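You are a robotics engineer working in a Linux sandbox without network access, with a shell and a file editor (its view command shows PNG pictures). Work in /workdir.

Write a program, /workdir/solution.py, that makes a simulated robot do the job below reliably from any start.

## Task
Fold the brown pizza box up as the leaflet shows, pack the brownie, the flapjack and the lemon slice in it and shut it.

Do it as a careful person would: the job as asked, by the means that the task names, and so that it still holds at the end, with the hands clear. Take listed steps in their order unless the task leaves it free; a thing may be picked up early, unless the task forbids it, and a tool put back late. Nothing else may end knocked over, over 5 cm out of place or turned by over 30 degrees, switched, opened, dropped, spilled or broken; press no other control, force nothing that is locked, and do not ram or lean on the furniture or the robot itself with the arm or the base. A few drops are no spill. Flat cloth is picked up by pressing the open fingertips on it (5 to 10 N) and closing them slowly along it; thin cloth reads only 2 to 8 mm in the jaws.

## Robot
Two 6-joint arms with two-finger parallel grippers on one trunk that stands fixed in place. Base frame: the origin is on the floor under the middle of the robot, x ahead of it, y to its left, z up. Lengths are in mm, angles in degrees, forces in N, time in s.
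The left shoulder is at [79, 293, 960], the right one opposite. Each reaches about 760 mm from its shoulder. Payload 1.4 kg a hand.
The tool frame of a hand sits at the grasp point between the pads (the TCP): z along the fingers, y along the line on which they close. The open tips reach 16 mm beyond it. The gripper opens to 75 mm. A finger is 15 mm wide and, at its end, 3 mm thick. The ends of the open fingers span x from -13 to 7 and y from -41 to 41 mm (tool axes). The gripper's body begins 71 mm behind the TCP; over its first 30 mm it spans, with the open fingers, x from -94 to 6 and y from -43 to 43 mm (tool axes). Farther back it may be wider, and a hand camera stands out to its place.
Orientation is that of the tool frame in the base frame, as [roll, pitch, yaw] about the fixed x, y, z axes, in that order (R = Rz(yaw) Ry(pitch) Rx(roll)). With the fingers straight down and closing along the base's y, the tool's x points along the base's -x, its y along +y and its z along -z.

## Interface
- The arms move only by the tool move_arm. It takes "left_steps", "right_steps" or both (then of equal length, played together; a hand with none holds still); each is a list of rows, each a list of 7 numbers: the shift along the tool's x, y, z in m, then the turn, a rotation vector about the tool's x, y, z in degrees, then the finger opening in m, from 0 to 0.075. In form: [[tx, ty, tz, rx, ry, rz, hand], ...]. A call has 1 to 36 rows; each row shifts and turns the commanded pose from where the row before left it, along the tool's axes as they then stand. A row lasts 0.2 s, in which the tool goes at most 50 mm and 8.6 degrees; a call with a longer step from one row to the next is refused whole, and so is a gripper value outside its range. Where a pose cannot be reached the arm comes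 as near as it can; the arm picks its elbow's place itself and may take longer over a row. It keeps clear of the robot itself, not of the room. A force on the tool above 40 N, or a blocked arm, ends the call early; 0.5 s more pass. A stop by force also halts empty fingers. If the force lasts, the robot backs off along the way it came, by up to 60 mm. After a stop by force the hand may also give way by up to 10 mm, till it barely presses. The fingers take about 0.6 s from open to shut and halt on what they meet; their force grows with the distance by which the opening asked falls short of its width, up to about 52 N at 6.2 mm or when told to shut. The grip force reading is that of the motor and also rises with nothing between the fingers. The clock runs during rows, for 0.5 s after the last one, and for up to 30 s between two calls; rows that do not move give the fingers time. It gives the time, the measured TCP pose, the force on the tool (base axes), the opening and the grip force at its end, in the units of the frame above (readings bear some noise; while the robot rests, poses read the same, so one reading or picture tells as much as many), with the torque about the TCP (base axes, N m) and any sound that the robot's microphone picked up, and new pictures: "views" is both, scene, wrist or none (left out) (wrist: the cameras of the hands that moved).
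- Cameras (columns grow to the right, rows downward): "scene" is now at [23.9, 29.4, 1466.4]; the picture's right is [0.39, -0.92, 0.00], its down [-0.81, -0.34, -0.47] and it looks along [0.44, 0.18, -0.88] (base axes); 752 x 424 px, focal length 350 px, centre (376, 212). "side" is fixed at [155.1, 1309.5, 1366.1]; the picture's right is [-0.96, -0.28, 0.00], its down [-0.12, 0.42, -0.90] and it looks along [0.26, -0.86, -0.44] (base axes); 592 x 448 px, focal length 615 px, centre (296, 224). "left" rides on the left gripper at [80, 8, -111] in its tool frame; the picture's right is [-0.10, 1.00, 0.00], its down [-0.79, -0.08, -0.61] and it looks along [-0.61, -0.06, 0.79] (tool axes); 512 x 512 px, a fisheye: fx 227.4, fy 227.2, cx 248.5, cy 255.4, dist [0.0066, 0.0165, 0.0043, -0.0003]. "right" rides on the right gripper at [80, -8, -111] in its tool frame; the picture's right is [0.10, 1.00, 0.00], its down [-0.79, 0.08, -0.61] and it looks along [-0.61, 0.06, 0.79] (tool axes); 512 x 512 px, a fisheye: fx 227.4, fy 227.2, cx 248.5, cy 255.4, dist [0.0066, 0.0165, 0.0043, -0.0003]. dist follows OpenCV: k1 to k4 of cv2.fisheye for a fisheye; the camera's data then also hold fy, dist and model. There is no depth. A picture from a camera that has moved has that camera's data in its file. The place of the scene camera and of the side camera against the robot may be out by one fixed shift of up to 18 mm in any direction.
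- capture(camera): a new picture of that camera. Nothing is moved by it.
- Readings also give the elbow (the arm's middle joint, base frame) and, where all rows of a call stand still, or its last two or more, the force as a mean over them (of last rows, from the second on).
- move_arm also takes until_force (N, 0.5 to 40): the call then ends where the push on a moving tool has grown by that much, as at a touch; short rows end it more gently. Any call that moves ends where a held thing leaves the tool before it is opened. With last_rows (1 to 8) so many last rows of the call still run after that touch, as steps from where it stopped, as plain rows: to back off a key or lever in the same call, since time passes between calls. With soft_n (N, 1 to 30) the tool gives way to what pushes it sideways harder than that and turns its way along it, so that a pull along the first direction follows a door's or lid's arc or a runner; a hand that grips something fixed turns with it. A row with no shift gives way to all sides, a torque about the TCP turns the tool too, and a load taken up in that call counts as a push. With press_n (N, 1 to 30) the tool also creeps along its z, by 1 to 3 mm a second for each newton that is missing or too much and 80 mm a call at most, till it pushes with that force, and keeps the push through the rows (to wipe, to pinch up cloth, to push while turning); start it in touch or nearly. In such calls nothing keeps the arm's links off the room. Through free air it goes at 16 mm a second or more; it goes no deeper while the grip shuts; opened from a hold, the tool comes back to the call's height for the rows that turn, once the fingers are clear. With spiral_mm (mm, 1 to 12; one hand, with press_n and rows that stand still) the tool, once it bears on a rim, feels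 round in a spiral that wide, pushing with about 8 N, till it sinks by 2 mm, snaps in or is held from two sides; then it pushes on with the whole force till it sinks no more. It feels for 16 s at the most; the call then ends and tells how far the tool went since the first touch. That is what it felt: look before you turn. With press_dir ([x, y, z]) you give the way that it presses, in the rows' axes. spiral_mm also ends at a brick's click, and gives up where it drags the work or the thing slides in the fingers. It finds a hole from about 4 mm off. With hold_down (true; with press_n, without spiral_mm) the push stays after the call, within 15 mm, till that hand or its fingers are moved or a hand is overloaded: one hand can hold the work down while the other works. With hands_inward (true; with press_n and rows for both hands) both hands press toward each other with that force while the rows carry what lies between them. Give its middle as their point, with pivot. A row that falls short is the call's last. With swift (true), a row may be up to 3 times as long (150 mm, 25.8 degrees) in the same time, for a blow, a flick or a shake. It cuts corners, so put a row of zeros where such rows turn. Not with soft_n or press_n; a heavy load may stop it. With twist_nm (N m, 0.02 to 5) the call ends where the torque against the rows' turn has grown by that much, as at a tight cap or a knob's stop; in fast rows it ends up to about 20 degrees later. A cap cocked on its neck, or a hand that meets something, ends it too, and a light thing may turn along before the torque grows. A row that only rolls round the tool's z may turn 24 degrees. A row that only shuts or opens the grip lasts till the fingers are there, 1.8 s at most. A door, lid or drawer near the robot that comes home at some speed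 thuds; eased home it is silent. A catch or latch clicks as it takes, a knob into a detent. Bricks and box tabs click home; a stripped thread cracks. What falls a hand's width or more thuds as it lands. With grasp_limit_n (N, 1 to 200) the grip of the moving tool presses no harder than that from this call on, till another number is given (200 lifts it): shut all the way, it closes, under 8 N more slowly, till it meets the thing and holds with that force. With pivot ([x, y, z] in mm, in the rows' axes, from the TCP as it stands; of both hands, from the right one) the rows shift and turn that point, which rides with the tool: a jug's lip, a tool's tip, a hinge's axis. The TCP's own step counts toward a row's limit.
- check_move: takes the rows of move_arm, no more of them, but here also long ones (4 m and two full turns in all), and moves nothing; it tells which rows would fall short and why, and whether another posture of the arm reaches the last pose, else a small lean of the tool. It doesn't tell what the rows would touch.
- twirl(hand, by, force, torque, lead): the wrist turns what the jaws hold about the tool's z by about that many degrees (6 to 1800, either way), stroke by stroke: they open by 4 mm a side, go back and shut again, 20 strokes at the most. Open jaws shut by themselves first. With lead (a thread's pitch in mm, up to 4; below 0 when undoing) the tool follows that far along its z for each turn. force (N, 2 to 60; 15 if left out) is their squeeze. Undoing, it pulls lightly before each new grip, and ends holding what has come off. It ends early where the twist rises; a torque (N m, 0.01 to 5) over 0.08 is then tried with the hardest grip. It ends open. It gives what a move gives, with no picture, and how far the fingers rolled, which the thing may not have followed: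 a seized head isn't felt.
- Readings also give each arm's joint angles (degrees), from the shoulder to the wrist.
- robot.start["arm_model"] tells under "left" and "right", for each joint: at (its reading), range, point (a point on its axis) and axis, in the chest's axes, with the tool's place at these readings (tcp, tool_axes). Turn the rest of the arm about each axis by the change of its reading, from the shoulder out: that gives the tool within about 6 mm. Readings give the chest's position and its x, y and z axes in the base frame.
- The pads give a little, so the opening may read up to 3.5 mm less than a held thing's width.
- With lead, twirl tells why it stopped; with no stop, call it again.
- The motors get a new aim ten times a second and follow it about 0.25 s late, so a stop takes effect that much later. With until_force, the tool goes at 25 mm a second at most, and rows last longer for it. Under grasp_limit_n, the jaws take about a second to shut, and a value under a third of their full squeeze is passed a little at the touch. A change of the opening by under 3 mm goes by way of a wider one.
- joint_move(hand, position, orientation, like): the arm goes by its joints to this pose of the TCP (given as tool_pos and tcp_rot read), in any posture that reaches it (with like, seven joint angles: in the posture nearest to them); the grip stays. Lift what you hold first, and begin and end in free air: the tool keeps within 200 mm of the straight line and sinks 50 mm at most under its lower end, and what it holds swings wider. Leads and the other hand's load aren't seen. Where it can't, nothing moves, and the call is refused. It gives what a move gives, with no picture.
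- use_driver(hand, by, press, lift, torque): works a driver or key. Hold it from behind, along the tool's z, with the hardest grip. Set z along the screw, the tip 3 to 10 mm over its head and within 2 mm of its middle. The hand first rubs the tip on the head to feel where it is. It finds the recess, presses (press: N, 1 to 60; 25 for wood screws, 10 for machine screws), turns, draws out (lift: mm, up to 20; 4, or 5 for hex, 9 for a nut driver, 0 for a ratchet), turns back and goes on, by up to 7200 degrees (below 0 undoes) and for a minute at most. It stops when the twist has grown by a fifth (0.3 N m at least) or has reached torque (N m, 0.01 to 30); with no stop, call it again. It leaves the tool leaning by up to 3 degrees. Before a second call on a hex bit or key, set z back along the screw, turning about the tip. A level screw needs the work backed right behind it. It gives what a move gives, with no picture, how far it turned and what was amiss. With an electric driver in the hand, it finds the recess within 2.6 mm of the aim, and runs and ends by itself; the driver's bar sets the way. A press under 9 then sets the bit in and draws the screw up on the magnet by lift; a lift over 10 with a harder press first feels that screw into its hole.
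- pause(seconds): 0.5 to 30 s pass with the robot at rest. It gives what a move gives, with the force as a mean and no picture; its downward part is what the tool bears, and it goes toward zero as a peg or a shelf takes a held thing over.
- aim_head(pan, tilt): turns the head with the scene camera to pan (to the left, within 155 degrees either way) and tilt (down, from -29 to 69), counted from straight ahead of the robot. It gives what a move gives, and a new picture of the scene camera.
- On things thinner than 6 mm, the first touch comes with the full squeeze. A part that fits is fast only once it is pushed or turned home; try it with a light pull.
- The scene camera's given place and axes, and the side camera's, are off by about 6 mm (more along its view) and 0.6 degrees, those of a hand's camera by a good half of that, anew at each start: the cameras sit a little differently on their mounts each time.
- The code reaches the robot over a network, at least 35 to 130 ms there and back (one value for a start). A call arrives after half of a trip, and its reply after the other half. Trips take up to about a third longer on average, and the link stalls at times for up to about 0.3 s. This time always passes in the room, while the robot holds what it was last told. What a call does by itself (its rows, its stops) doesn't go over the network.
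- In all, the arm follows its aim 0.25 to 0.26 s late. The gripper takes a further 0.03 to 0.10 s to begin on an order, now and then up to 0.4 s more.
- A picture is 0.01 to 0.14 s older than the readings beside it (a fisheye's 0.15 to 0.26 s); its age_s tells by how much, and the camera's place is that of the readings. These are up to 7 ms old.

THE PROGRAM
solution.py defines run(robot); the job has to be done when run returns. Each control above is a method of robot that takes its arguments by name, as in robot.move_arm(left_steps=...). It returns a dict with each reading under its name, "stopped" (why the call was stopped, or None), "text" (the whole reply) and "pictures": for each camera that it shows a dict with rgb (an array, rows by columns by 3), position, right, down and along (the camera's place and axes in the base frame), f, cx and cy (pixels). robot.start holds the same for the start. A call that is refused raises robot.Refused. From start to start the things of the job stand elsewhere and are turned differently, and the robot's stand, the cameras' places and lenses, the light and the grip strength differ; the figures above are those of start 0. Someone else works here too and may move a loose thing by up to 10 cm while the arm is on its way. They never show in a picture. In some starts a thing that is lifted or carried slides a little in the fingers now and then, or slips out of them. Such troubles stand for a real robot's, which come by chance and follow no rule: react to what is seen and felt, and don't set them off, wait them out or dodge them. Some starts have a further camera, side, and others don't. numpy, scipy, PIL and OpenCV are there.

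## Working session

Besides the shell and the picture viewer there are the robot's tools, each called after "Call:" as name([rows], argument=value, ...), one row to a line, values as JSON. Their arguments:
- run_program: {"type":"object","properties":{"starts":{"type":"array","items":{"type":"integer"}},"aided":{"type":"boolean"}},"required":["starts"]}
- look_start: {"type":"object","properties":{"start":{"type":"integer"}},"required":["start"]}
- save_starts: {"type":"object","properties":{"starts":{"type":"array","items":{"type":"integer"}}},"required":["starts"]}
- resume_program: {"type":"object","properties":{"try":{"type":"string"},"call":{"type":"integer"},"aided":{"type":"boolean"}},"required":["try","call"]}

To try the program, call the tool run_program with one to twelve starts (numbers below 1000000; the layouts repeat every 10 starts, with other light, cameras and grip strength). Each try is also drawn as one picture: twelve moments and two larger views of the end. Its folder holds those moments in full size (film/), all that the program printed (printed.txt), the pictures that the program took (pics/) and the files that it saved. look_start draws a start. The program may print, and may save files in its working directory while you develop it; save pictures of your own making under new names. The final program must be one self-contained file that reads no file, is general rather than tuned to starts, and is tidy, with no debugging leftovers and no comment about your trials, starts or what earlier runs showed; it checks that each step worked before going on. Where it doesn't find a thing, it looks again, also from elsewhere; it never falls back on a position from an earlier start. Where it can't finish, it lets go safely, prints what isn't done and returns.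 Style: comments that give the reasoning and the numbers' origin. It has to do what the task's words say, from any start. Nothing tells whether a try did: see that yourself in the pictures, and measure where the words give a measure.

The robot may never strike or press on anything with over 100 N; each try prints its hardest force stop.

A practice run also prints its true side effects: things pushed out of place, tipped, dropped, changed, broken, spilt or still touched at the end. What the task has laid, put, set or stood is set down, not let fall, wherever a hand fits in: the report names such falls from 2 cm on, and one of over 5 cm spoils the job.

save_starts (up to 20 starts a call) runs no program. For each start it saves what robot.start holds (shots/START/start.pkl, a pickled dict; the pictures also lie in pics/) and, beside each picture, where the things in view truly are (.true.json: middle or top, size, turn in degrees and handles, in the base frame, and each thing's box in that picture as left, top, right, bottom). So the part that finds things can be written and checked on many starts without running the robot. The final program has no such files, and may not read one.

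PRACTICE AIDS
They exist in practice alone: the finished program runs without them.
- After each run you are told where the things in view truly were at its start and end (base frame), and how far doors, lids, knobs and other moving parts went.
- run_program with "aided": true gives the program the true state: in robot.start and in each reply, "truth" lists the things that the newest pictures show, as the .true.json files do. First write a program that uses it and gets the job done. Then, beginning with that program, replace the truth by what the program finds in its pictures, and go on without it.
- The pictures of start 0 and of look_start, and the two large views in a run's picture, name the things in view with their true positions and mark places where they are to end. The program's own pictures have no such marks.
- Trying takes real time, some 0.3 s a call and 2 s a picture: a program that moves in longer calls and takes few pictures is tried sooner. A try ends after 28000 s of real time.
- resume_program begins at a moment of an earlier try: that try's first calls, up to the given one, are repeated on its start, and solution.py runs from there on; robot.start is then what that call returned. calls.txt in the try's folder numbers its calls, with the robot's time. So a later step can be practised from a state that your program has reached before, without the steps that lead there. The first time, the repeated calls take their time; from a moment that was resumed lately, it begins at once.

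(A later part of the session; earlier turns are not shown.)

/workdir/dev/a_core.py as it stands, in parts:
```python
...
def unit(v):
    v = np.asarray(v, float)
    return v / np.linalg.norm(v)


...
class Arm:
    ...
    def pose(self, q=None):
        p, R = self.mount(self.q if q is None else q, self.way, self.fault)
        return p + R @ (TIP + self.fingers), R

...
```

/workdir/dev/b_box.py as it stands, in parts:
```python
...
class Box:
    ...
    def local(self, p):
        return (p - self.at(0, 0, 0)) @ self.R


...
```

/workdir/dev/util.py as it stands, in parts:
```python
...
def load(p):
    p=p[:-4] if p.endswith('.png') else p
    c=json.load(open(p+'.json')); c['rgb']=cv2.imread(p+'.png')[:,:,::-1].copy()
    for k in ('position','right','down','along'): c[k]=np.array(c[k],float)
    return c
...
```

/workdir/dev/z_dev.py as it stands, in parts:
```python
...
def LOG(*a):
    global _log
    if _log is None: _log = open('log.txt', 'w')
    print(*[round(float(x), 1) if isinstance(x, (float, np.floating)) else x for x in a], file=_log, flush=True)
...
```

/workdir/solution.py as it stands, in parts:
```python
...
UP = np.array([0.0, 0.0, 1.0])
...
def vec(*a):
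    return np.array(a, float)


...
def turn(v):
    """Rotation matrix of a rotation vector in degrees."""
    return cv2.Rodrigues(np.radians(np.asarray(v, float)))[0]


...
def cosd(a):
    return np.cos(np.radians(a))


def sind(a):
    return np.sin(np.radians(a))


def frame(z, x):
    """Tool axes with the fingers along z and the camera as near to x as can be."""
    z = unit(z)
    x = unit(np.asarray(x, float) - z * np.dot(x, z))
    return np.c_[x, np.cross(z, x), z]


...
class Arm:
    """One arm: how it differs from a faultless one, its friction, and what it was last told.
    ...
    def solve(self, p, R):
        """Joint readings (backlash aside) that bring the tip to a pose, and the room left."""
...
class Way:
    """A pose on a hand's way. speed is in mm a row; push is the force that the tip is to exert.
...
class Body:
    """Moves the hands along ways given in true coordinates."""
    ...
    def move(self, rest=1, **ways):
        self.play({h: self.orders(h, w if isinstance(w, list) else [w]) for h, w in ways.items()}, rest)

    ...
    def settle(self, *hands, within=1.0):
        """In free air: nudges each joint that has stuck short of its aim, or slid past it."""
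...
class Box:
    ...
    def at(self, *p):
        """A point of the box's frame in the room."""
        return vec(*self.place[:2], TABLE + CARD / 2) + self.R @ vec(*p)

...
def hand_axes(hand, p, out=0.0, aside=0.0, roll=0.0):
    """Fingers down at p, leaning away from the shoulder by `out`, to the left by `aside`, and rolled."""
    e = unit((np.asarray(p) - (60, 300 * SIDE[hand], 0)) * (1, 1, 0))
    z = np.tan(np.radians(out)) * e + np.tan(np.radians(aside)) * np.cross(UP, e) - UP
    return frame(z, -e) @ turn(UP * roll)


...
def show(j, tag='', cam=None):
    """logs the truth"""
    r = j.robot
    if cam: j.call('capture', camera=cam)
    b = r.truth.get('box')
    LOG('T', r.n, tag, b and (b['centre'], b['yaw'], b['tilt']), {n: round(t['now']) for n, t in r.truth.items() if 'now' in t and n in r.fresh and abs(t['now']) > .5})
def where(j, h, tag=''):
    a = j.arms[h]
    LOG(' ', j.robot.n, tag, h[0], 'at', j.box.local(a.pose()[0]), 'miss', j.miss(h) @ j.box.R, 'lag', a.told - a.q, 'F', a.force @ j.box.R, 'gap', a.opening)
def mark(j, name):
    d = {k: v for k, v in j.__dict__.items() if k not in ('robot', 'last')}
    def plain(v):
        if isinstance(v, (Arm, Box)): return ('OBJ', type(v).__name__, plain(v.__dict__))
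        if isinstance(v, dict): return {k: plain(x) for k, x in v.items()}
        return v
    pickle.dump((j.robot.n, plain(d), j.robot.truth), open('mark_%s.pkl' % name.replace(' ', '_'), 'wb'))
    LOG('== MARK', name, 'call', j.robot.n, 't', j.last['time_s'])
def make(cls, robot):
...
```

Call:
resume_program(try="006_start4", call=27, aided=true)

```text
start 4: the program crashed; ended at 65 s after 6 calls; force stops 0; side effects: bake box is still touched; picture: runs/011_start4/film.png
truly, at the start (base frame, mm): brown pizza box middle [389.0, 133.0, 741.0], turned -11.0 degrees; brownie middle [327.0, -165.0, 750.0], turned 137.0 degrees; brown pizza box inside top [389.0, 135.0, 743.0], turned -11.0 degrees; flapjack middle [475.0, -177.0, 750.0], turned 128.0 degrees; lemon slice middle [594.0, -144.0, 750.0], turned 126.0 degrees; brown pizza box left side middle [273.0, 156.0, 741.0], turned to 0.0 degrees (shut 90.0, open 0.0); brown pizza box back wall middle [412.0, 254.0, 741.0], turned to -0.0 degrees (shut 90.0, open 0.0); brown pizza box left back ear middle [296.0, 276.0, 741.0], turned to 0.0 degrees (shut 90.0, open 0.0); brown pizza box right side middle [505.0, 110.0, 741.0], turned to 0.0 degrees (shut 90.0, open 0.0); brown pizza box front wall middle [365.0, 12.0, 741.0], turned to -0.0 degrees (shut 90.0, open 0.0); brown pizza box left front ear middle [249.0, 35.0, 741.0], turned to -0.0 degrees (shut 90.0, open 0.0); brown pizza box right back ear middle [528.0, 230.0, 741.0], turned to 0.0 degrees (shut 90.0, open 0.0); brown pizza box wall top middle [359.0, -17.0, 741.0], turned to -0.0 degrees (shut 90.0, open 0.0); brown pizza box lid middle [435.0, 370.0, 741.0], turned to 0.0 degrees (shut 90.0, open 0.0); brown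 pizza box left lid wing middle [330.0, 394.0, 741.0], turned to 0.0 degrees (shut 90.0, open 0.0); brown pizza box inner wall middle [353.0, -46.0, 741.0], turned to -0.0 degrees (shut 90.0, open 0.0)
truly, at the end (base frame, mm): brown pizza box middle [389.0, 133.0, 741.0], turned -11.0 degrees; brownie middle [327.0, -165.0, 750.0], turned 137.0 degrees; brown pizza box inside top [389.0, 135.0, 743.0], turned -11.0 degrees; flapjack middle [475.0, -177.0, 750.0], turned 128.0 degrees; lemon slice middle [594.0, -144.0, 750.0], turned 126.0 degrees; brown pizza box left side middle [273.0, 156.0, 741.0], turned to 0.0 degrees (shut 90.0, open 0.0); brown pizza box front wall middle [365.0, 12.0, 741.0], turned to 0.0 degrees (shut 90.0, open 0.0); brown pizza box left front ear middle [249.0, 35.0, 741.0], turned to 0.0 degrees (shut 90.0, open 0.0); brown pizza box wall top middle [359.0, -17.0, 742.0], turned to -0.0 degrees (shut 90.0, open 0.0); brown pizza box back wall middle [412.0, 254.0, 741.0], turned to 0.0 degrees (shut 90.0, open 0.0); brown pizza box left back ear middle [296.0, 276.0, 741.0], turned to 0.0 degrees (shut 90.0, open 0.0); brown pizza box right side middle [505.0, 110.0, 741.0], turned to 0.0 degrees (shut 90.0, open 0.0); brown pizza box inner wall middle [353.0, -46.0, 742.0], turned to -0.0 degrees (shut 90.0, open 0.0); brown pizza box right front ear middle [481.0, -10.0, 742.0], turned to -0.0 degrees (shut 90.0, open 0.0); brown pizza box right back ear middle [528.0, 230.0, 741.0], turned to 0.0 degrees (shut 90.0, open 0.0); brown pizza box left lid wing middle [330.0, 394.0, 741.0], turned to 0.0 degrees (shut 90.0, open 0.0)
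truly, parts that move: brown pizza box left side turns from 90 (shut) to 0 (open) degrees: 0 at the start, 0 to 0 on the way, 0 at the end; brown pizza box back wall turns from 90 (shut) to 0 (open) degrees: -0 at the start, -0 to -0 on the way, 0 at the end; brown pizza box left back ear turns from 90 (shut) to 0 (open) degrees: 0 at the start, 0 to 0 on the way, 0 at the end; brown pizza box right side turns from 90 (shut) to 0 (open) degrees: 0 at the start, 0 to 0 on the way, 0 at the end; brown pizza box front wall turns from 90 (shut) to 0 (open) degrees: -0 at the start, -0 to -0 on the way, 0 at the end; brown pizza box left front ear turns from 90 (shut) to 0 (open) degrees: -0 at the start, -0 to -0 on the way, 0 at the end; brown pizza box right back ear turns from 90 (shut) to 0 (open) degrees: 0 at the start, 0 to 0 on the way, 0 at the end; brown pizza box wall top turns from 90 (shut) to 0 (open) degrees: -0 at the start, -0 to -0 on the way, -0 at the end
Traceback (most recent call last):
  File "solution.py", line 650, in run
    j.move(left=[Way(p + 60 * UP, R, 0, free=True), Way(p + 8 * UP, R, speed=12)]); j.settle('left'); where(j, 'left')
    ~~~~~~^^^^^^^^^^^^^^^^^^^^^^^^^^^^^^^^^^^^^^^^^^^^^^^^^^^^^^^^^^^^^^^^^^^^^^^^
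  File "solution.py", line 232, in move
    self.play({h: self.orders(h, w if isinstance(w, list) else [w]) for h, w in ways.items()}, rest)
                  ~~~~~~~~~~~^^^^^^^^^^^^^^^^^^^^^^^^^^^^^^^^^^^^^^
  File "solution.py", line 209, in orders
    out.append((arm.order(p, R, push0 + (w.push - push0) * t), gap0 + (gap - gap0) * t))
                ~~~~~~~~~^^^^^^^^^^^^^^^^^^^^^^^^^^^^^^^^^^^^
  File "solution.py", line 148, in order
    raise Failed('the %s hand cannot reach %s' % (self.hand, np.round(p)))
<run_path>.Failed: the left hand cannot reach [544. 130. 800.]
```

```bash
cd /workdir; cat runs/011*/log.txt; dev/vw . -k 0.8 left
```

```text
  32  r at [-48.2 -16.1  10.3] miss [-0.6 -2.1 -1.8] lag [ 0.3 -1.1  0.7 -0.8 -0.8 -0.6] F [ 2.6  4.5 -0.8] gap 0.0
  33  r at [-50.4 -14.8   4.2] miss [-2.8 -0.9  0.1] lag [ 0.1  4.2  2.4  4.9 -0.7 -0.1] F [ 1.6  2.3 10.5] gap 0.0
(array([19.1, 86.7, 12.7, 75.6, 88.3,  7.2]), np.float64(-4.045708386467595))Traceback (most recent call last):
  File "/workdir/dev/vw", line 21, in <module>
    H=max(i.shape[0] for i in ims);W=max(i.shape[1] for i in ims)
ValueError: max() iterable argument is empty
```

```bash
cd /workdir/dev; cat > dry <<'EOF'
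#!/usr/bin/env python3
# runs solution.py against a robot that is always where it was aimed
import sys,os,pickle; sys.path.insert(0,'/workdir'); os.chdir('/workdir/tmp')
import solution as S, numpy as np
st=pickle.load(open('/workdir/shots/4/start.pkl','rb'))
class Rb:
    start=st; Refused=Exception
rooms={}
def call(self,name,**a):
    self.robot.n+=1
    for h,arm in self.arms.items():
        arm.q=arm.aim_q+S.PLAY*arm.way; arm.opening=arm.gap
    return {**st,'stopped':None}
S.Body.call=call
o=S.Arm.order
def order(self,p,R,push):
    r=self.solve(p,R)[1]; rooms[self.hand]=min(rooms.get(self.hand,99),r); q=o(self,p,R,push)
    rooms[self.hand+'lag']=max(rooms.get(self.hand+'lag',0),abs(q-self.aim_q).max()); return q
S.Arm.order=order
S.run(Rb()); print('dry ok',{k:round(v,1) for k,v in rooms.items()})
EOF
chmod +x dry; cat > e.py <<'EOF'
def run(robot):
    j = make(Eyes, robot); b = j.box
    j.call('aim_head', pan=12, tilt=58)
    X, Y = b.R[:, 0], b.R[:, 1]
    p = b.at(20, 0, 1.5); R = hand_axes('right', p, 22); p = p - R @ vec(7, 0, 0)
    j.move(right=[Way(p + 60 * UP, R, 0, free=True), Way(p + 8 * UP, R, speed=12)]); j.settle('right'); where(j, 'right')
    j.move(right=[Way(p - 4 * UP, R, speed=3), Way(p, R, push=-15 * UP)])
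    where(j, 'right')
    y0 = 30
    def arc(t, r=53.2, dz=-0.5, F=5.0, T=0.0, lean=20, **k):
        R = turn(-Y * lean) @ frame(-UP, Y); c = R[:, 1] * np.sign(R[:, 1] @ X) * -37.5
        d = -X * cosd(t) + UP * sind(t); n = UP * cosd(t) + X * sind(t)
        return Way(b.at(-91.6, y0, 0) + r * d + dz * UP - c, R, 75, push=-F * d + T * n, **{'speed': 4, **k})
    j.move(left=[arc(0, 61, 60, 0, free=True, speed=35), arc(0, 61, 8, 0, speed=12)]); j.settle('left'); where(j, 'left')
    j.move(left=[arc(0, 61, -3, 0), arc(0, 61, -.5, 0, -4)]); where(j, 'left')
    j.move(left=[arc(0, F=3, T=-4), arc(0, F=6, T=-3)]); where(j, 'left'); where(j, 'right'); show(j, 'touch', 'left')
    mark(j, 'touch')
    for a0, a1 in ((0, 6), (6, 12), (12, 21), (21, 30), (30, 60)):
        j.move(left=[arc(t, T=min(2, t / 3), F=6 if t < 30 else 6 - (t - 30) / 6, dz=-.5 - t / 8) for t in np.arange(a0 + 3, a1 + 1, 3)]); where(j, 'left'); show(j, a1, 'left')
    j.move(left=[arc(t, dz=-8 - (t - 60) / 3, F=0, T=2, lean=20 - (t - 60) / 1.5) for t in np.arange(65, 91, 5)]); where(j, 'left'); show(j, 90, 'left')
    mark(j, 'up')
    j.move(left=[arc(20, 60, F=0, lean=0, speed=8)]); show(j, 'released', 'left')
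    j.call('pause', seconds=10); show(j, 'later', 'left')
EOF
../mk -r 006 cal e.py; ./dry
```

```text
resume 006_start4 call 27
dry ok {'right': np.float64(15.8), 'rightlag': np.float64(5.3), 'left': np.float64(18.6), 'leftlag': np.float64(6.8)}
```

Call:
resume_program(try="006_start4", call=27, aided=true)

```text
start 4: the program crashed; ended at 76 s after 11 calls; force stops 0; side effects: bake box is still touched; picture: runs/012_start4/film.png
truly, at the start (base frame, mm): brown pizza box middle [389.0, 133.0, 741.0], turned -11.0 degrees; brownie middle [327.0, -165.0, 750.0], turned 137.0 degrees; brown pizza box inside top [389.0, 135.0, 743.0], turned -11.0 degrees; flapjack middle [475.0, -177.0, 750.0], turned 128.0 degrees; lemon slice middle [594.0, -144.0, 750.0], turned 126.0 degrees; brown pizza box left side middle [273.0, 156.0, 741.0], turned to 0.0 degrees (shut 90.0, open 0.0); brown pizza box back wall middle [412.0, 254.0, 741.0], turned to -0.0 degrees (shut 90.0, open 0.0); brown pizza box left back ear middle [296.0, 276.0, 741.0], turned to 0.0 degrees (shut 90.0, open 0.0); brown pizza box right side middle [505.0, 110.0, 741.0], turned to 0.0 degrees (shut 90.0, open 0.0); brown pizza box front wall middle [365.0, 12.0, 741.0], turned to -0.0 degrees (shut 90.0, open 0.0); brown pizza box left front ear middle [249.0, 35.0, 741.0], turned to -0.0 degrees (shut 90.0, open 0.0); brown pizza box right back ear middle [528.0, 230.0, 741.0], turned to 0.0 degrees (shut 90.0, open 0.0); brown pizza box wall top middle [359.0, -17.0, 741.0], turned to -0.0 degrees (shut 90.0, open 0.0); brown pizza box lid middle [435.0, 370.0, 741.0], turned to 0.0 degrees (shut 90.0, open 0.0); brown pizza box left lid wing middle [330.0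, 394.0, 741.0], turned to 0.0 degrees (shut 90.0, open 0.0); brown pizza box inner wall middle [353.0, -46.0, 741.0], turned to -0.0 degrees (shut 90.0, open 0.0)
truly, at the end (base frame, mm): brown pizza box middle [389.0, 133.0, 741.0], turned -11.0 degrees; brownie middle [327.0, -165.0, 750.0], turned 137.0 degrees; brown pizza box inside top [389.0, 135.0, 743.0], turned -11.0 degrees; flapjack middle [475.0, -177.0, 750.0], turned 128.0 degrees; lemon slice middle [594.0, -144.0, 750.0], turned 126.0 degrees; brown pizza box left side middle [273.0, 156.0, 741.0], turned to 0.0 degrees (shut 90.0, open 0.0); brown pizza box left back ear middle [296.0, 276.0, 741.0], turned to 0.0 degrees (shut 90.0, open 0.0); brown pizza box right side middle [505.0, 110.0, 741.0], turned to 0.0 degrees (shut 90.0, open 0.0); brown pizza box front wall middle [365.0, 12.0, 741.0], turned to 0.0 degrees (shut 90.0, open 0.0); brown pizza box back wall middle [412.0, 254.0, 741.0], turned to 0.0 degrees (shut 90.0, open 0.0); brown pizza box wall top middle [359.0, -17.0, 742.0], turned to -0.0 degrees (shut 90.0, open 0.0); brown pizza box right front ear middle [481.0, -10.0, 742.0], turned to 0.0 degrees (shut 90.0, open 0.0); brown pizza box left front ear middle [249.0, 35.0, 742.0], turned to -0.0 degrees (shut 90.0, open 0.0); brown pizza box right back ear middle [528.0, 230.0, 741.0], turned to 0.0 degrees (shut 90.0, open 0.0); brown pizza box inner wall middle [353.0, -46.0, 742.0], turned to -0.0 degrees (shut 90.0, open 0.0); brown pizza box left lid wing middle [330.0, 394.0, 742.0], turned to -0.0 degrees (shut 90.0, open 0.0)
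truly, parts that move: brown pizza box left side turns from 90 (shut) to 0 (open) degrees: 0 at the start, 0 to 0 on the way, 0 at the end; brown pizza box back wall turns from 90 (shut) to 0 (open) degrees: -0 at the start, -0 to -0 on the way, 0 at the end; brown pizza box left back ear turns from 90 (shut) to 0 (open) degrees: 0 at the start, 0 to 0 on the way, 0 at the end; brown pizza box right side turns from 90 (shut) to 0 (open) degrees: 0 at the start, 0 to 0 on the way, 0 at the end; brown pizza box front wall turns from 90 (shut) to 0 (open) degrees: -0 at the start, -0 to -0 on the way, 0 at the end; brown pizza box left front ear turns from 90 (shut) to 0 (open) degrees: -0 at the start, -0 to -0 on the way, -0 at the end; brown pizza box right back ear turns from 90 (shut) to 0 (open) degrees: 0 at the start, 0 to 0 on the way, 0 at the end; brown pizza box wall top turns from 90 (shut) to 0 (open) degrees: -0 at the start, -0 to -0 on the way, -0 at the end
Traceback (most recent call last):
  File "solution.py", line 649, in run
    j.move(left=[arc(0, 61, -3, 0), arc(0, 61, -.5, 0, -4)]); where(j, 'left')
    ~~~~~~^^^^^^^^^^^^^^^^^^^^^^^^^^^^^^^^^^^^^^^^^^^^^^^^^^
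  File "solution.py", line 232, in move
    self.play({h: self.orders(h, w if isinstance(w, list) else [w]) for h, w in ways.items()}, rest)
    ~~~~~~~~~^^^^^^^^^^^^^^^^^^^^^^^^^^^^^^^^^^^^^^^^^^^^^^^^^^^^^^^^^^^^^^^^^^^^^^^^^^^^^^^^^^^^^^^
  File "solution.py", line 228, in play
    raise Failed('a move was cut short: %s' % (reply['stopped'] or [
<run_path>.Failed: a move was cut short: ["left hand out of reach, approached as far as the arm can: row 4 (row 4: the arm would meet the robot's body; short by 5.0 mm and 1.0 degrees)"]
```

```bash
cd /workdir; cat runs/012*/log.txt; dev/vw . -k 0.8 left
```

```text
  32  r at [20.5  1.9 10.8] miss [-2.5 -3.8 -1.3] lag [-0.5 -1.2  1.   0.6 -0.5 -0.5] F [ 1.4  3.  -0.8] gap 0.0
  33  r at [20.8  2.6  4.6] miss [-2.2 -3.1  0.5] lag [-0.3  4.9  1.9  4.5 -0.4 -0.1] F [-3.4 -4.7 11.1] gap 0.0
  37  l at [-117.7   30.2   19.9] miss [-0.3  0.2 -0.9] lag [ 0.4  0.6 -0.5 -1.2 -0.5 -0.7] F [-1.1  2.5  1.8] gap 75.3
   # 38 ["left hand out of reach, approached as far as the arm can: row 4 (row 4: the arm would meet the robot's body; short by 5.0 mm and 1.0 degrees)"]Traceback (most recent call last):
  File "/workdir/dev/vw", line 21, in <module>
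    H=max(i.shape[0] for i in ims);W=max(i.shape[1] for i in ims)
ValueError: max() iterable argument is empty
```

```bash
cd /workdir/dev; sed -i "s/lean=20, \*\*k/lean=11, **k/; s/lean=20 - (t - 60) \/ 1.5/lean=11 - (t - 60) \/ 3/; s/y0 = 30/y0 = 50/" e.py; ../mk -r 006 cal e.py; ./dry
```

```text
resume 006_start4 call 27
dry ok {'right': np.float64(15.8), 'rightlag': np.float64(5.3), 'left': np.float64(20.4), 'leftlag': np.float64(7.5)}
```

Call:
resume_program(try="006_start4", call=27, aided=true)

```text
start 4: the program crashed; ended at 77 s after 12 calls; force stops 0; side effects: bake box is still touched; picture: runs/013_start4/film.png
truly, at the start (base frame, mm): brown pizza box middle [389.0, 133.0, 741.0], turned -11.0 degrees; brownie middle [327.0, -165.0, 750.0], turned 137.0 degrees; brown pizza box inside top [389.0, 135.0, 743.0], turned -11.0 degrees; flapjack middle [475.0, -177.0, 750.0], turned 128.0 degrees; lemon slice middle [594.0, -144.0, 750.0], turned 126.0 degrees; brown pizza box left side middle [273.0, 156.0, 741.0], turned to 0.0 degrees (shut 90.0, open 0.0); brown pizza box back wall middle [412.0, 254.0, 741.0], turned to -0.0 degrees (shut 90.0, open 0.0); brown pizza box left back ear middle [296.0, 276.0, 741.0], turned to 0.0 degrees (shut 90.0, open 0.0); brown pizza box right side middle [505.0, 110.0, 741.0], turned to 0.0 degrees (shut 90.0, open 0.0); brown pizza box front wall middle [365.0, 12.0, 741.0], turned to -0.0 degrees (shut 90.0, open 0.0); brown pizza box left front ear middle [249.0, 35.0, 741.0], turned to -0.0 degrees (shut 90.0, open 0.0); brown pizza box right back ear middle [528.0, 230.0, 741.0], turned to 0.0 degrees (shut 90.0, open 0.0); brown pizza box wall top middle [359.0,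 -17.0, 741.0], turned to -0.0 degrees (shut 90.0, open 0.0); brown pizza box lid middle [435.0, 370.0, 741.0], turned to 0.0 degrees (shut 90.0, open 0.0); brown pizza box left lid wing middle [330.0, 394.0, 741.0], turned to 0.0 degrees (shut 90.0, open 0.0); brown pizza box inner wall middle [353.0, -46.0, 741.0], turned to -0.0 degrees (shut 90.0, open 0.0)
truly, at the end (base frame, mm): brown pizza box middle [389.0, 133.0, 741.0], turned -11.0 degrees; brownie middle [327.0, -165.0, 750.0], turned 137.0 degrees; brown pizza box inside top [389.0, 135.0, 743.0], turned -11.0 degrees; flapjack middle [475.0, -177.0, 750.0], turned 128.0 degrees; lemon slice middle [594.0, -144.0, 750.0], turned 126.0 degrees; brown pizza box left side middle [273.0, 156.0, 741.0], turned to 0.0 degrees (shut 90.0, open 0.0); brown pizza box left back ear middle [296.0, 276.0, 741.0], turned to 0.0 degrees (shut 90.0, open 0.0); brown pizza box right side middle [505.0, 110.0, 741.0], turned to 0.0 degrees (shut 90.0, open 0.0); brown pizza box front wall middle [365.0, 12.0, 741.0], turned to 0.0 degrees (shut 90.0, open 0.0); brown pizza box back wall middle [412.0, 254.0, 741.0], turned to 0.0 degrees (shut 90.0, open 0.0); brown pizza box wall top middle [359.0, -17.0, 742.0], turned to -0.0 degrees (shut 90.0, open 0.0); brown pizza box right front ear middle [481.0, -10.0, 742.0], turned to 0.0 degrees (shut 90.0, open 0.0); brown pizza box right back ear middle [528.0, 230.0, 741.0], turned to 0.0 degrees (shut 90.0, open 0.0); brown pizza box left front ear middle [249.0, 35.0, 742.0], turned to -0.0 degrees (shut 90.0, open 0.0); brown pizza box inner wall middle [353.0, -46.0, 742.0], turned to -0.0 degrees (shut 90.0, open 0.0); brown pizza box left lid wing middle [330.0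, 394.0, 742.0], turned to -0.0 degrees (shut 90.0, open 0.0)
truly, parts that move: brown pizza box left side turns from 90 (shut) to 0 (open) degrees: 0 at the start, 0 to 0 on the way, 0 at the end; brown pizza box back wall turns from 90 (shut) to 0 (open) degrees: -0 at the start, -0 to -0 on the way, 0 at the end; brown pizza box left back ear turns from 90 (shut) to 0 (open) degrees: 0 at the start, 0 to 0 on the way, 0 at the end; brown pizza box right side turns from 90 (shut) to 0 (open) degrees: 0 at the start, 0 to 0 on the way, 0 at the end; brown pizza box front wall turns from 90 (shut) to 0 (open) degrees: -0 at the start, -0 to -0 on the way, 0 at the end; brown pizza box left front ear turns from 90 (shut) to 0 (open) degrees: -0 at the start, -0 to -0 on the way, -0 at the end; brown pizza box right back ear turns from 90 (shut) to 0 (open) degrees: 0 at the start, 0 to 0 on the way, 0 at the end; brown pizza box wall top turns from 90 (shut) to 0 (open) degrees: -0 at the start, -0 to -0 on the way, -0 at the end
Traceback (most recent call last):
  File "solution.py", line 650, in run
    j.move(left=[arc(0, F=3, T=-4), arc(0, F=6, T=-3)]); where(j, 'left'); where(j, 'right'); show(j, 'touch', 'left')
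    ~~~~~~^^^^^^^^^^^^^^^^^^^^^^^^^^^^^^^^^^^^^^^^^^^^^
  File "solution.py", line 232, in move
    self.play({h: self.orders(h, w if isinstance(w, list) else [w]) for h, w in ways.items()}, rest)
    ~~~~~~~~~^^^^^^^^^^^^^^^^^^^^^^^^^^^^^^^^^^^^^^^^^^^^^^^^^^^^^^^^^^^^^^^^^^^^^^^^^^^^^^^^^^^^^^^
  File "solution.py", line 228, in play
    raise Failed('a move was cut short: %s' % (reply['stopped'] or [
<run_path>.Failed: a move was cut short: ['left hand out of reach, approached as far as the arm can: row 3 (row 3: the arm would meet the other arm; short by 14.0 mm and 3.0 degrees)']
```

```bash
cd /workdir; cat runs/013*/log.txt; dev/vw . -k 0.8 left
```

```text
  32  r at [20.5  1.9 10.8] miss [-2.5 -3.8 -1.3] lag [-0.5 -1.2  1.   0.6 -0.5 -0.5] F [ 1.4  3.  -0.8] gap 0.0
  33  r at [20.8  2.6  4.6] miss [-2.2 -3.1  0.5] lag [-0.3  4.9  1.9  4.5 -0.4 -0.1] F [-3.4 -4.7 11.1] gap 0.0
  37  l at [-117.6   50.5   13.1] miss [-1.8  0.5 -2.1] lag [-0.3  0.5 -0.6  0.5 -0.5  0. ] F [-2.1  1.3  1. ] gap 75.3
  38  l at [-120.9   51.3    6.8] miss [-5.1  1.3  0.1] lag [-0.3  0.1  0.   0.5 -1.4  0.1] F [-0.4 -0.3  1.6] gap 75.2
   # 39 ['left hand out of reach, approached as far as the arm can: row 3 (row 3: the arm would meet the other arm; short by 14.0 mm and 3.0 degrees)']Traceback (most recent call last):
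  File "/workdir/dev/vw", line 21, in <module>
    H=max(i.shape[0] for i in ims);W=max(i.shape[1] for i in ims)
ValueError: max() iterable argument is empty
```

```bash
cd /workdir/dev; cat > e.py <<'EOF'
def run(robot):
    j = make(Eyes, robot); b = j.box
    j.call('aim_head', pan=12, tilt=58)
    X, Y = b.R[:, 0], b.R[:, 1]
    h = 'left'
    def way(xin, phi, gap, z=1.45, **k):
        R = turn(-Y * phi) @ frame(-UP, Y)
        out = R[:, 1] * np.sign(R[:, 1] @ X)
        return Way(b.at(xin, 20, z) + out * gap / 2, R, gap, **k)
    def info(tag):
        where(j, h, tag); a = j.arms[h]; p, R = a.pose(); o = R[:, 1] * np.sign(R[:, 1] @ X) * a.opening / 2
        LOG('      grip', j.last['left_grasp_force'], 'in', b.local(p - o), 'out', b.local(p + o), 'lean', np.degrees(np.arcsin(unit(o)[2])))
    j.move(left=[way(75, -4, 75, 60, free=True), way(75, -4, 75, 11, speed=12)]); j.settle(h); info('hover')
    j.move(left=[way(75, -4, 75, 0, speed=3), way(75, -4, 75, 3.5, push=-12 * UP)]); info('press')
    P = -12 * UP - 1.5 * X
    j.move(left=[way(75 + i * 1.0, -4 + i * 0.5, 75 - i * 15 / 8, max(1.45, 3.5 - i * .5), push=P) for i in range(1, 9)]); info('pinch'); show(j, 'pinch', 'left')
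    L = 53.2
    def at(t):
        d = 7 - t / 10
        return way(91.6 - d, np.degrees(np.arctan2(L * sind(t), d + L * cosd(t))), np.hypot(L * sind(t), d + L * cosd(t)) - 2, 1, push=P)
    for a0, a1 in ((0, 9), (9, 21), (21, 33), (33, 48)):
        j.move(left=[at(t) for t in np.arange(a0 + 3, a1 + 1, 3)]); info(a1); show(j, a1, 'left')
    mark(j, 'p45')
    w = at(48); j.move(left=[Way(w.p, w.R, 75, push=w.push)], rest=3); where(j, h); show(j, 'open', 'left')
    j.call('pause', seconds=10); show(j, 'later', 'left')
EOF
../mk -r 006 cal e.py; ./dry
```

```text
resume 006_start4 call 27
dry ok {'left': np.float64(17.5), 'leftlag': np.float64(11.8)}
```

Call:
resume_program(try="006_start4", call=27, aided=true)

```text
start 4: the program ran to its end; ended at 88 s after 20 calls; force stops 0; side effects: bake box is still touched; picture: runs/014_start4/film.png
truly, at the start (base frame, mm): brown pizza box middle [389.0, 133.0, 741.0], turned -11.0 degrees; brownie middle [327.0, -165.0, 750.0], turned 137.0 degrees; brown pizza box inside top [389.0, 135.0, 743.0], turned -11.0 degrees; flapjack middle [475.0, -177.0, 750.0], turned 128.0 degrees; lemon slice middle [594.0, -144.0, 750.0], turned 126.0 degrees; brown pizza box left side middle [273.0, 156.0, 741.0], turned to 0.0 degrees (shut 90.0, open 0.0); brown pizza box back wall middle [412.0, 254.0, 741.0], turned to -0.0 degrees (shut 90.0, open 0.0); brown pizza box left back ear middle [296.0, 276.0, 741.0], turned to 0.0 degrees (shut 90.0, open 0.0); brown pizza box right side middle [505.0, 110.0, 741.0], turned to 0.0 degrees (shut 90.0, open 0.0); brown pizza box front wall middle [365.0, 12.0, 741.0], turned to -0.0 degrees (shut 90.0, open 0.0); brown pizza box left front ear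 middle [249.0, 35.0, 741.0], turned to -0.0 degrees (shut 90.0, open 0.0); brown pizza box right back ear middle [528.0, 230.0, 741.0], turned to 0.0 degrees (shut 90.0, open 0.0); brown pizza box wall top middle [359.0, -17.0, 741.0], turned to -0.0 degrees (shut 90.0, open 0.0); brown pizza box lid middle [435.0, 370.0, 741.0], turned to 0.0 degrees (shut 90.0, open 0.0); brown pizza box left lid wing middle [330.0, 394.0, 741.0], turned to 0.0 degrees (shut 90.0, open 0.0); brown pizza box inner wall middle [353.0, -46.0, 741.0], turned to -0.0 degrees (shut 90.0, open 0.0)
truly, at the end (base frame, mm): brown pizza box middle [388.0, 135.0, 741.0], turned -11.0 degrees; brownie middle [327.0, -165.0, 750.0], turned 137.0 degrees; brown pizza box inside top [388.0, 136.0, 743.0], turned -11.0 degrees; flapjack middle [475.0, -177.0, 750.0], turned 128.0 degrees; lemon slice middle [594.0, -144.0, 750.0], turned 126.0 degrees; brown pizza box right side middle [503.0, 111.0, 742.0], turned to 2.0 degrees (shut 90.0, open 0.0); brown pizza box right back ear middle [527.0, 231.0, 742.0], turned to 0.1 degrees (shut 90.0, open 0.0); brown pizza box right front ear middle [479.0, -9.0, 742.0], turned to 0.1 degrees (shut 90.0, open 0.0); brown pizza box back wall middle [412.0, 255.0, 741.0], turned to 0.1 degrees (shut 90.0, open 0.0); brown pizza box front wall middle [363.0, 14.0, 742.0], turned to 0.2 degrees (shut 90.0, open 0.0); brown pizza box wall top middle [358.0, -16.0, 742.0], turned to -0.0 degrees (shut 90.0, open 0.0); brown pizza box left side middle [272.0, 158.0, 742.0], turned to 0.0 degrees (shut 90.0, open 0.0); brown pizza box inner wall middle [352.0, -44.0, 742.0], turned to -0.0 degrees (shut 90.0, open 0.0); brown pizza box right lid wing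 middle [542.0, 353.0, 742.0], turned to 0.0 degrees (shut 90.0, open 0.0); brown pizza box left back ear middle [296.0, 278.0, 742.0], turned to 0.0 degrees (shut 90.0, open 0.0); brown pizza box lid middle [435.0, 371.0, 742.0], turned to -0.1 degrees (shut 90.0, open 0.0)
truly, parts that move: brown pizza box left side turns from 90 (shut) to 0 (open) degrees: 0 at the start, 0 to 0 on the way, 0 at the end; brown pizza box back wall turns from 90 (shut) to 0 (open) degrees: -0 at the start, -0 to 0.1 on the way, 0.1 at the end; brown pizza box left back ear turns from 90 (shut) to 0 (open) degrees: 0 at the start, 0 to 0 on the way, 0 at the end; brown pizza box right side turns from 90 (shut) to 0 (open) degrees: 0 at the start, 0 to 12.4 on the way, 2 at the end; brown pizza box front wall turns from 90 (shut) to 0 (open) degrees: -0 at the start, -0 to 0.2 on the way, 0.2 at the end; brown pizza box left front ear turns from 90 (shut) to 0 (open) degrees: -0 at the start, -0 to -0 on the way, -0 at the end; brown pizza box right back ear turns from 90 (shut) to 0 (open) degrees: 0 at the start, 0 to 0.1 on the way, 0.1 at the end; brown pizza box wall top turns from 90 (shut) to 0 (open) degrees: -0 at the start, -0 to -0 on the way, -0 at the end
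```

```bash
cd /workdir; cat runs/014*/log.txt; dev/vw . -k 0.8 left
```

```text
  32 hover l at [112.3  21.    8.9] miss [-0.1  1.   0.5] lag [ 0.5 -1.  -1.5  0.8 -0.9  0.5] F [-0.9  1.4 -2. ] gap 75.3
      grip 0.0 in [74.8 20.8 11.5] out [149.9  21.2   6.3] lean -3.9
  33 press l at [113.8  17.9   4.2] miss [ 1.4 -2.1  3.4] lag [ 0.3  3.1  1.6 -0.9 -2.9  0. ] F [-0.6  0.9  9.6] gap 74.8
      grip 0.0 in [76.5 17.8  6.5] out [151.2  18.1   1.9] lean -3.5
  34 pinch l at [112.4  17.1   3.6] miss [-0.6 -2.9  2.1] lag [ 0.4  3.1  3.8  0.5 -1.6  0.6] F [ 7.6 -2.8 11.6] gap 61.9
      grip 8.9 in [81.5 16.9  3.7] out [143.4  17.2   3.5] lean -0.2
T 35 pinch ([389.0, 134.0, 741.0], -11.0, 0) {'side+': 3}
  36 9 l at [110.1  16.7   7.3] miss [-3.7 -3.3  2.3] lag [ 0.4  3.8  2.7  3.3 -1.8  1.2] F [ 6.6 -0.6 11.7] gap 59.2
      grip 6.5 in [80.8 16.7  3.2] out [139.4  16.7  11.3] lean 7.8
T 37 9 ([387.0, 135.0, 741.0], -11.0, 0) {'side+': 12}
  38 21 l at [105.9  17.   11.4] miss [-7.2 -3.   1.2] lag [ 0.2  3.6  3.3  5.1 -2.4  1.9] F [ 3.7 -1.3 12.4] gap 55.8
      grip 0.1 in [79.4 17.1  2.7] out [132.4  16.8  20. ] lean 18.1
T 39 21 ([387.0, 135.0, 741.0], -11.0, 0) {'side+': 2}
  40 33 l at [101.9  17.4  15.2] miss [-9.3 -2.6  0.3] lag [ 0.   3.9  3.2  7.5 -3.   1.6] F [ 2.2 -1.2 14.2] gap 54.1
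      grip 0.0 in [78.4 17.5  1.9] out [125.5  17.3  28.5] lean 29.5
T 41 33 ([387.0, 135.0, 741.0], -11.0, 0) {'side+': 2}
  42 48 l at [95.9 18.1 17.8] miss [-11.7  -1.9  -2.3] lag [-0.6  6.3  2.7 10.4 -4.5  1.6] F [-6.8 -1.3 23.5] gap 52.2
      grip 0.1 in [77.3 18.6 -0.6] out [114.4  17.6  36.1] lean 44.7
T 43 48 ([387.0, 135.0, 741.0], -11.0, 0) {'side+': 2}
== MARK p45 call 43 t 75.2
  44  l at [102.4  17.6  25.8] miss [-5.3 -2.4  5.8] lag [-0.7  6.6  2.9 11.8 -5.3  2.1] F [-5.9 -1.1 24.6] gap 73.7
T 45 open ([387.0, 135.0, 741.0], -11.0, 0) {'side+': 2}
T 47 later ([388.0, 135.0, 741.0], -11.0, 0) {'side+': 2}
/workdir/runs/014_start4 ['047_left', '049_left', '051_left', '053_left', '056_left', '058_left', '061_left']
```

```bash
cd /workdir; dev/vw . -c 150,220,370,330 -k 4 -n 1 47 49 51
```

```text
/workdir/runs/014_start4 ['047_left', '049_left', '051_left']
```

View /workdir/tmp/a.png

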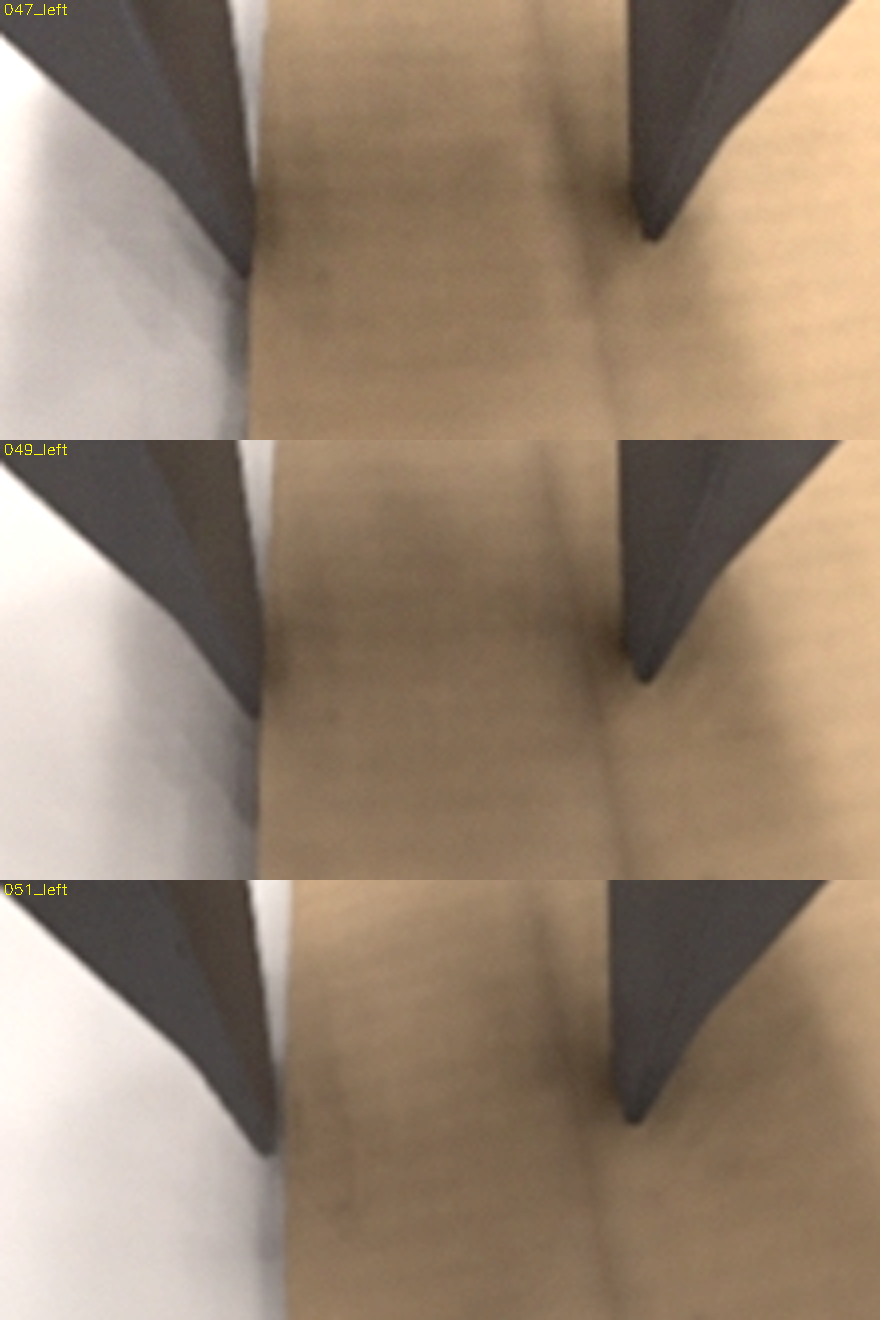

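```bash
cd /workdir/dev; cat > e.py <<'EOF'
def run(robot):
    j = make(Eyes, robot); b = j.box
    j.call('aim_head', pan=12, tilt=58)
    X, Y = b.R[:, 0], b.R[:, 1]
    h = 'left'
    def way(xin, phi, gap, z=1.45, **k):
        R = turn(-Y * phi) @ frame(-UP, Y)
        out = R[:, 1] * np.sign(R[:, 1] @ X)
        return Way(b.at(xin, 20, z) + out * gap / 2, R, gap, **k)
    def info(tag):
        where(j, h, tag); a = j.arms[h]; p, R = a.pose(); o = R[:, 1] * np.sign(R[:, 1] @ X) * a.opening / 2
        LOG('      grip', j.last['left_grasp_force'], 'in', b.local(p - o), 'out', b.local(p + o), 'lean', np.degrees(np.arcsin(unit(o)[2])))
    j.move(left=[way(75, -4, 75, 60, free=True), way(75, -4, 75, 11, speed=12)]); j.settle(h); info('hover')
    j.move(left=[way(75, -4, 75, 0, speed=3), way(75, -4, 75, 3.5, push=-12 * UP)]); info('press')
    P = -12 * UP
    ws = [way(75 + i * 1.0, -4 + i * 0.5, 75 - i * 15 / 8, max(1.45, 3.5 - i * .5), push=P - 1.5 * X) for i in range(1, 9)]
    ws += [way(84 + t / 8, t, 60 - 9 * min(1, t / 30), 1, push=P) for t in np.arange(3, 37, 3)]
    j.move(left=ws); info('up'); show(j, 'up', 'left')
    mark(j, 'p36')
    w = ws[-1]; j.move(left=[Way(w.p, w.R, 75, push=w.push)], rest=3); where(j, h); show(j, 'open', 'left')
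    j.call('pause', seconds=10); show(j, 'later', 'left')
EOF
../mk -r 006 cal e.py; ./dry
```

```text
resume 006_start4 call 27
dry ok {'left': np.float64(17.5), 'leftlag': np.float64(8.2)}
```

Call:
resume_program(try="006_start4", call=27, aided=true)

```text
start 4: the program ran to its end; ended at 84 s after 12 calls; force stops 0; side effects: bake box is still touched; picture: runs/015_start4/film.png
truly, at the start (base frame, mm): brown pizza box middle [389.0, 133.0, 741.0], turned -11.0 degrees; brownie middle [327.0, -165.0, 750.0], turned 137.0 degrees; brown pizza box inside top [389.0, 135.0, 743.0], turned -11.0 degrees; flapjack middle [475.0, -177.0, 750.0], turned 128.0 degrees; lemon slice middle [594.0, -144.0, 750.0], turned 126.0 degrees; brown pizza box left side middle [273.0, 156.0, 741.0], turned to 0.0 degrees (shut 90.0, open 0.0); brown pizza box back wall middle [412.0, 254.0, 741.0], turned to -0.0 degrees (shut 90.0, open 0.0); brown pizza box left back ear middle [296.0, 276.0, 741.0], turned to 0.0 degrees (shut 90.0, open 0.0); brown pizza box right side middle [505.0, 110.0, 741.0], turned to 0.0 degrees (shut 90.0, open 0.0); brown pizza box front wall middle [365.0, 12.0, 741.0], turned to -0.0 degrees (shut 90.0, open 0.0); brown pizza box left front ear middle [249.0, 35.0, 741.0], turned to -0.0 degrees (shut 90.0, open 0.0); brown pizza box right back ear middle [528.0, 230.0, 741.0], turned to 0.0 degrees (shut 90.0, open 0.0); brown pizza box wall top middle [359.0, -17.0, 741.0], turned to -0.0 degrees (shut 90.0, open 0.0); brown pizza box lid middle [435.0, 370.0, 741.0], turned to 0.0 degrees (shut 90.0, open 0.0); brown pizza box left lid wing middle [330.0, 394.0, 741.0], turned to 0.0 degrees (shut 90.0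, open 0.0); brown pizza box inner wall middle [353.0, -46.0, 741.0], turned to -0.0 degrees (shut 90.0, open 0.0)
truly, at the end (base frame, mm): brown pizza box middle [387.0, 134.0, 741.0], turned -11.0 degrees; brownie middle [327.0, -165.0, 750.0], turned 137.0 degrees; brown pizza box inside top [388.0, 135.0, 743.0], turned -11.0 degrees; flapjack middle [475.0, -177.0, 750.0], turned 128.0 degrees; lemon slice middle [594.0, -144.0, 750.0], turned 126.0 degrees; brown pizza box right side middle [503.0, 111.0, 742.0], turned to 0.1 degrees (shut 90.0, open 0.0); brown pizza box right back ear middle [527.0, 231.0, 742.0], turned to 0.1 degrees (shut 90.0, open 0.0); brown pizza box right front ear middle [480.0, -9.0, 742.0], turned to 0.1 degrees (shut 90.0, open 0.0); brown pizza box back wall middle [411.0, 255.0, 741.0], turned to 0.0 degrees (shut 90.0, open 0.0); brown pizza box front wall middle [364.0, 13.0, 742.0], turned to 0.1 degrees (shut 90.0, open 0.0); brown pizza box wall top middle [358.0, -17.0, 742.0], turned to -0.0 degrees (shut 90.0, open 0.0); brown pizza box left side middle [271.0, 156.0, 742.0], turned to 0.0 degrees (shut 90.0, open 0.0); brown pizza box right lid wing middle [540.0, 353.0, 742.0], turned to 0.0 degrees (shut 90.0, open 0.0); brown pizza box inner wall middle [352.0, -45.0, 742.0], turned to -0.0 degrees (shut 90.0, open 0.0); leaflet middle [744.0, 141.0, 873.0], turned -88.0 degrees; brown pizza box lid middle [433.0, 371.0, 742.0], turned to -0.0 degrees (shut 90.0, open 0.0)
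truly, parts that move: brown pizza box left side turns from 90 (shut) to 0 (open) degrees: 0 at the start, 0 to 0.1 on the way, 0 at the end; brown pizza box back wall turns from 90 (shut) to 0 (open) degrees: -0 at the start, -0 to -0 on the way, 0 at the end; brown pizza box left back ear turns from 90 (shut) to 0 (open) degrees: 0 at the start, 0 to 0 on the way, 0 at the end; brown pizza box right side turns from 90 (shut) to 0 (open) degrees: 0 at the start, 0 to 0.1 on the way, 0.1 at the end; brown pizza box front wall turns from 90 (shut) to 0 (open) degrees: -0 at the start, -0 to 0.1 on the way, 0.1 at the end; brown pizza box left front ear turns from 90 (shut) to 0 (open) degrees: -0 at the start, -0 to -0 on the way, -0 at the end; brown pizza box right back ear turns from 90 (shut) to 0 (open) degrees: 0 at the start, 0 to 0.1 on the way, 0.1 at the end; brown pizza box wall top turns from 90 (shut) to 0 (open) degrees: -0 at the start, -0 to -0 on the way, -0 at the end
```

```bash
cd /workdir; cat runs/015*/log.txt; dev/vw . -k 0.8 left
```

```text
  32 hover l at [112.3  21.    8.9] miss [-0.1  1.   0.5] lag [ 0.5 -1.  -1.5  0.8 -0.9  0.5] F [-0.9  1.4 -2. ] gap 75.3
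      grip 0.0 in [74.8 20.8 11.5] out [149.9  21.2   6.3] lean -3.9
  33 press l at [114.2  18.2   4.3] miss [ 1.8 -1.8  3.4] lag [ 0.3  3.   1.8 -1.  -3.   0. ] F [-0.6  1.   9.5] gap 74.8
      grip 0.0 in [76.9 18.   6.6] out [151.5  18.4   2. ] lean -3.5
  34 up l at [101.9  18.1  16.7] miss [-7.2 -1.9  0.7] lag [ 0.1  3.7  2.6  7.5 -2.9  0.8] F [ 1.8 -0.1 10.7] gap 50.0
      grip 0.0 in [81.5 18.1  2.3] out [122.4  18.   31. ] lean 35.1
T 35 up ([387.0, 134.0, 741.0], -11.0, 0) {}
== MARK p36 call 35 t 71.2
  36  l at [110.2  17.3  23.9] miss [ 1.  -2.7  7.9] lag [ 0.   3.9  2.9  9.1 -3.7  1.4] F [ 2.2 -0.5 11.7] gap 74.2
T 37 open ([387.0, 134.0, 741.0], -11.0, 0) {}
T 39 later ([387.0, 134.0, 741.0], -11.0, 0) {}
/workdir/runs/015_start4 ['047_left', '049_left', '052_left']
```

```bash
cd /workdir/dev; cat > e.py <<'EOF'
def run(robot):
    j = make(Eyes, robot); b = j.box
    j.call('aim_head', pan=12, tilt=58)
    X, Y = b.R[:, 0], b.R[:, 1]
    h = 'left'
    def way(xin, phi, gap, z=1.45, **k):
        R = turn(-Y * phi) @ frame(-UP, Y)
        out = R[:, 1] * np.sign(R[:, 1] @ X)
        return Way(b.at(xin, 20, z) + out * gap / 2, R, gap, **k)
    def info(tag):
        where(j, h, tag); a = j.arms[h]; p, R = a.pose(); o = R[:, 1] * np.sign(R[:, 1] @ X) * a.opening / 2
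        LOG('      grip', j.last['left_grasp_force'], 'cmd', a.gap, 'in', b.local(p - o), 'out', b.local(p + o), 'lean', np.degrees(np.arcsin(unit(o)[2])))
    j.move(left=[way(74, -4, 75, 60, free=True), way(74, -4, 75, 11, speed=12)]); j.settle(h); info('hover')
    j.move(left=[way(74, -4, 75, 0, speed=3), way(74, -4, 75, 3.5, push=-20 * UP)]); info('press')
    P = -20 * UP
    j.move(left=[way(74 + i * 0.6, -4 + i * 0.2, 75 - i * 16 / 16, max(1.45, 3.5 - i * .25), push=P - 1.5 * X) for i in range(1, 17)]); info('pinch'); show(j, 'pinch', 'left')
    mark(j, 'pinch')
    for a0, a1, g0, g1 in ((0, 8, 59, 55.5), (8, 16, 55.5, 52), (16, 24, 52, 48.5), (24, 34, 48.5, 45)):
        j.move(left=[way(85 + t / 6, t, g0 + (g1 - g0) * (t - a0) / (a1 - a0), 1, push=P) for t in np.arange(a0 + 2, a1 + 1, 2)]); info(a1); show(j, a1, 'left')
    mark(j, 'p34')
    a = j.arms[h]; j.move(left=[Way(*a.aim, 75, push=a.push)], rest=3); where(j, h); show(j, 'open', 'left')
    j.call('pause', seconds=10); show(j, 'later', 'left')
EOF
../mk -r 006 cal e.py; ./dry
```

```text
resume 006_start4 call 27
dry ok {'left': np.float64(17.8), 'leftlag': np.float64(13.6)}
```

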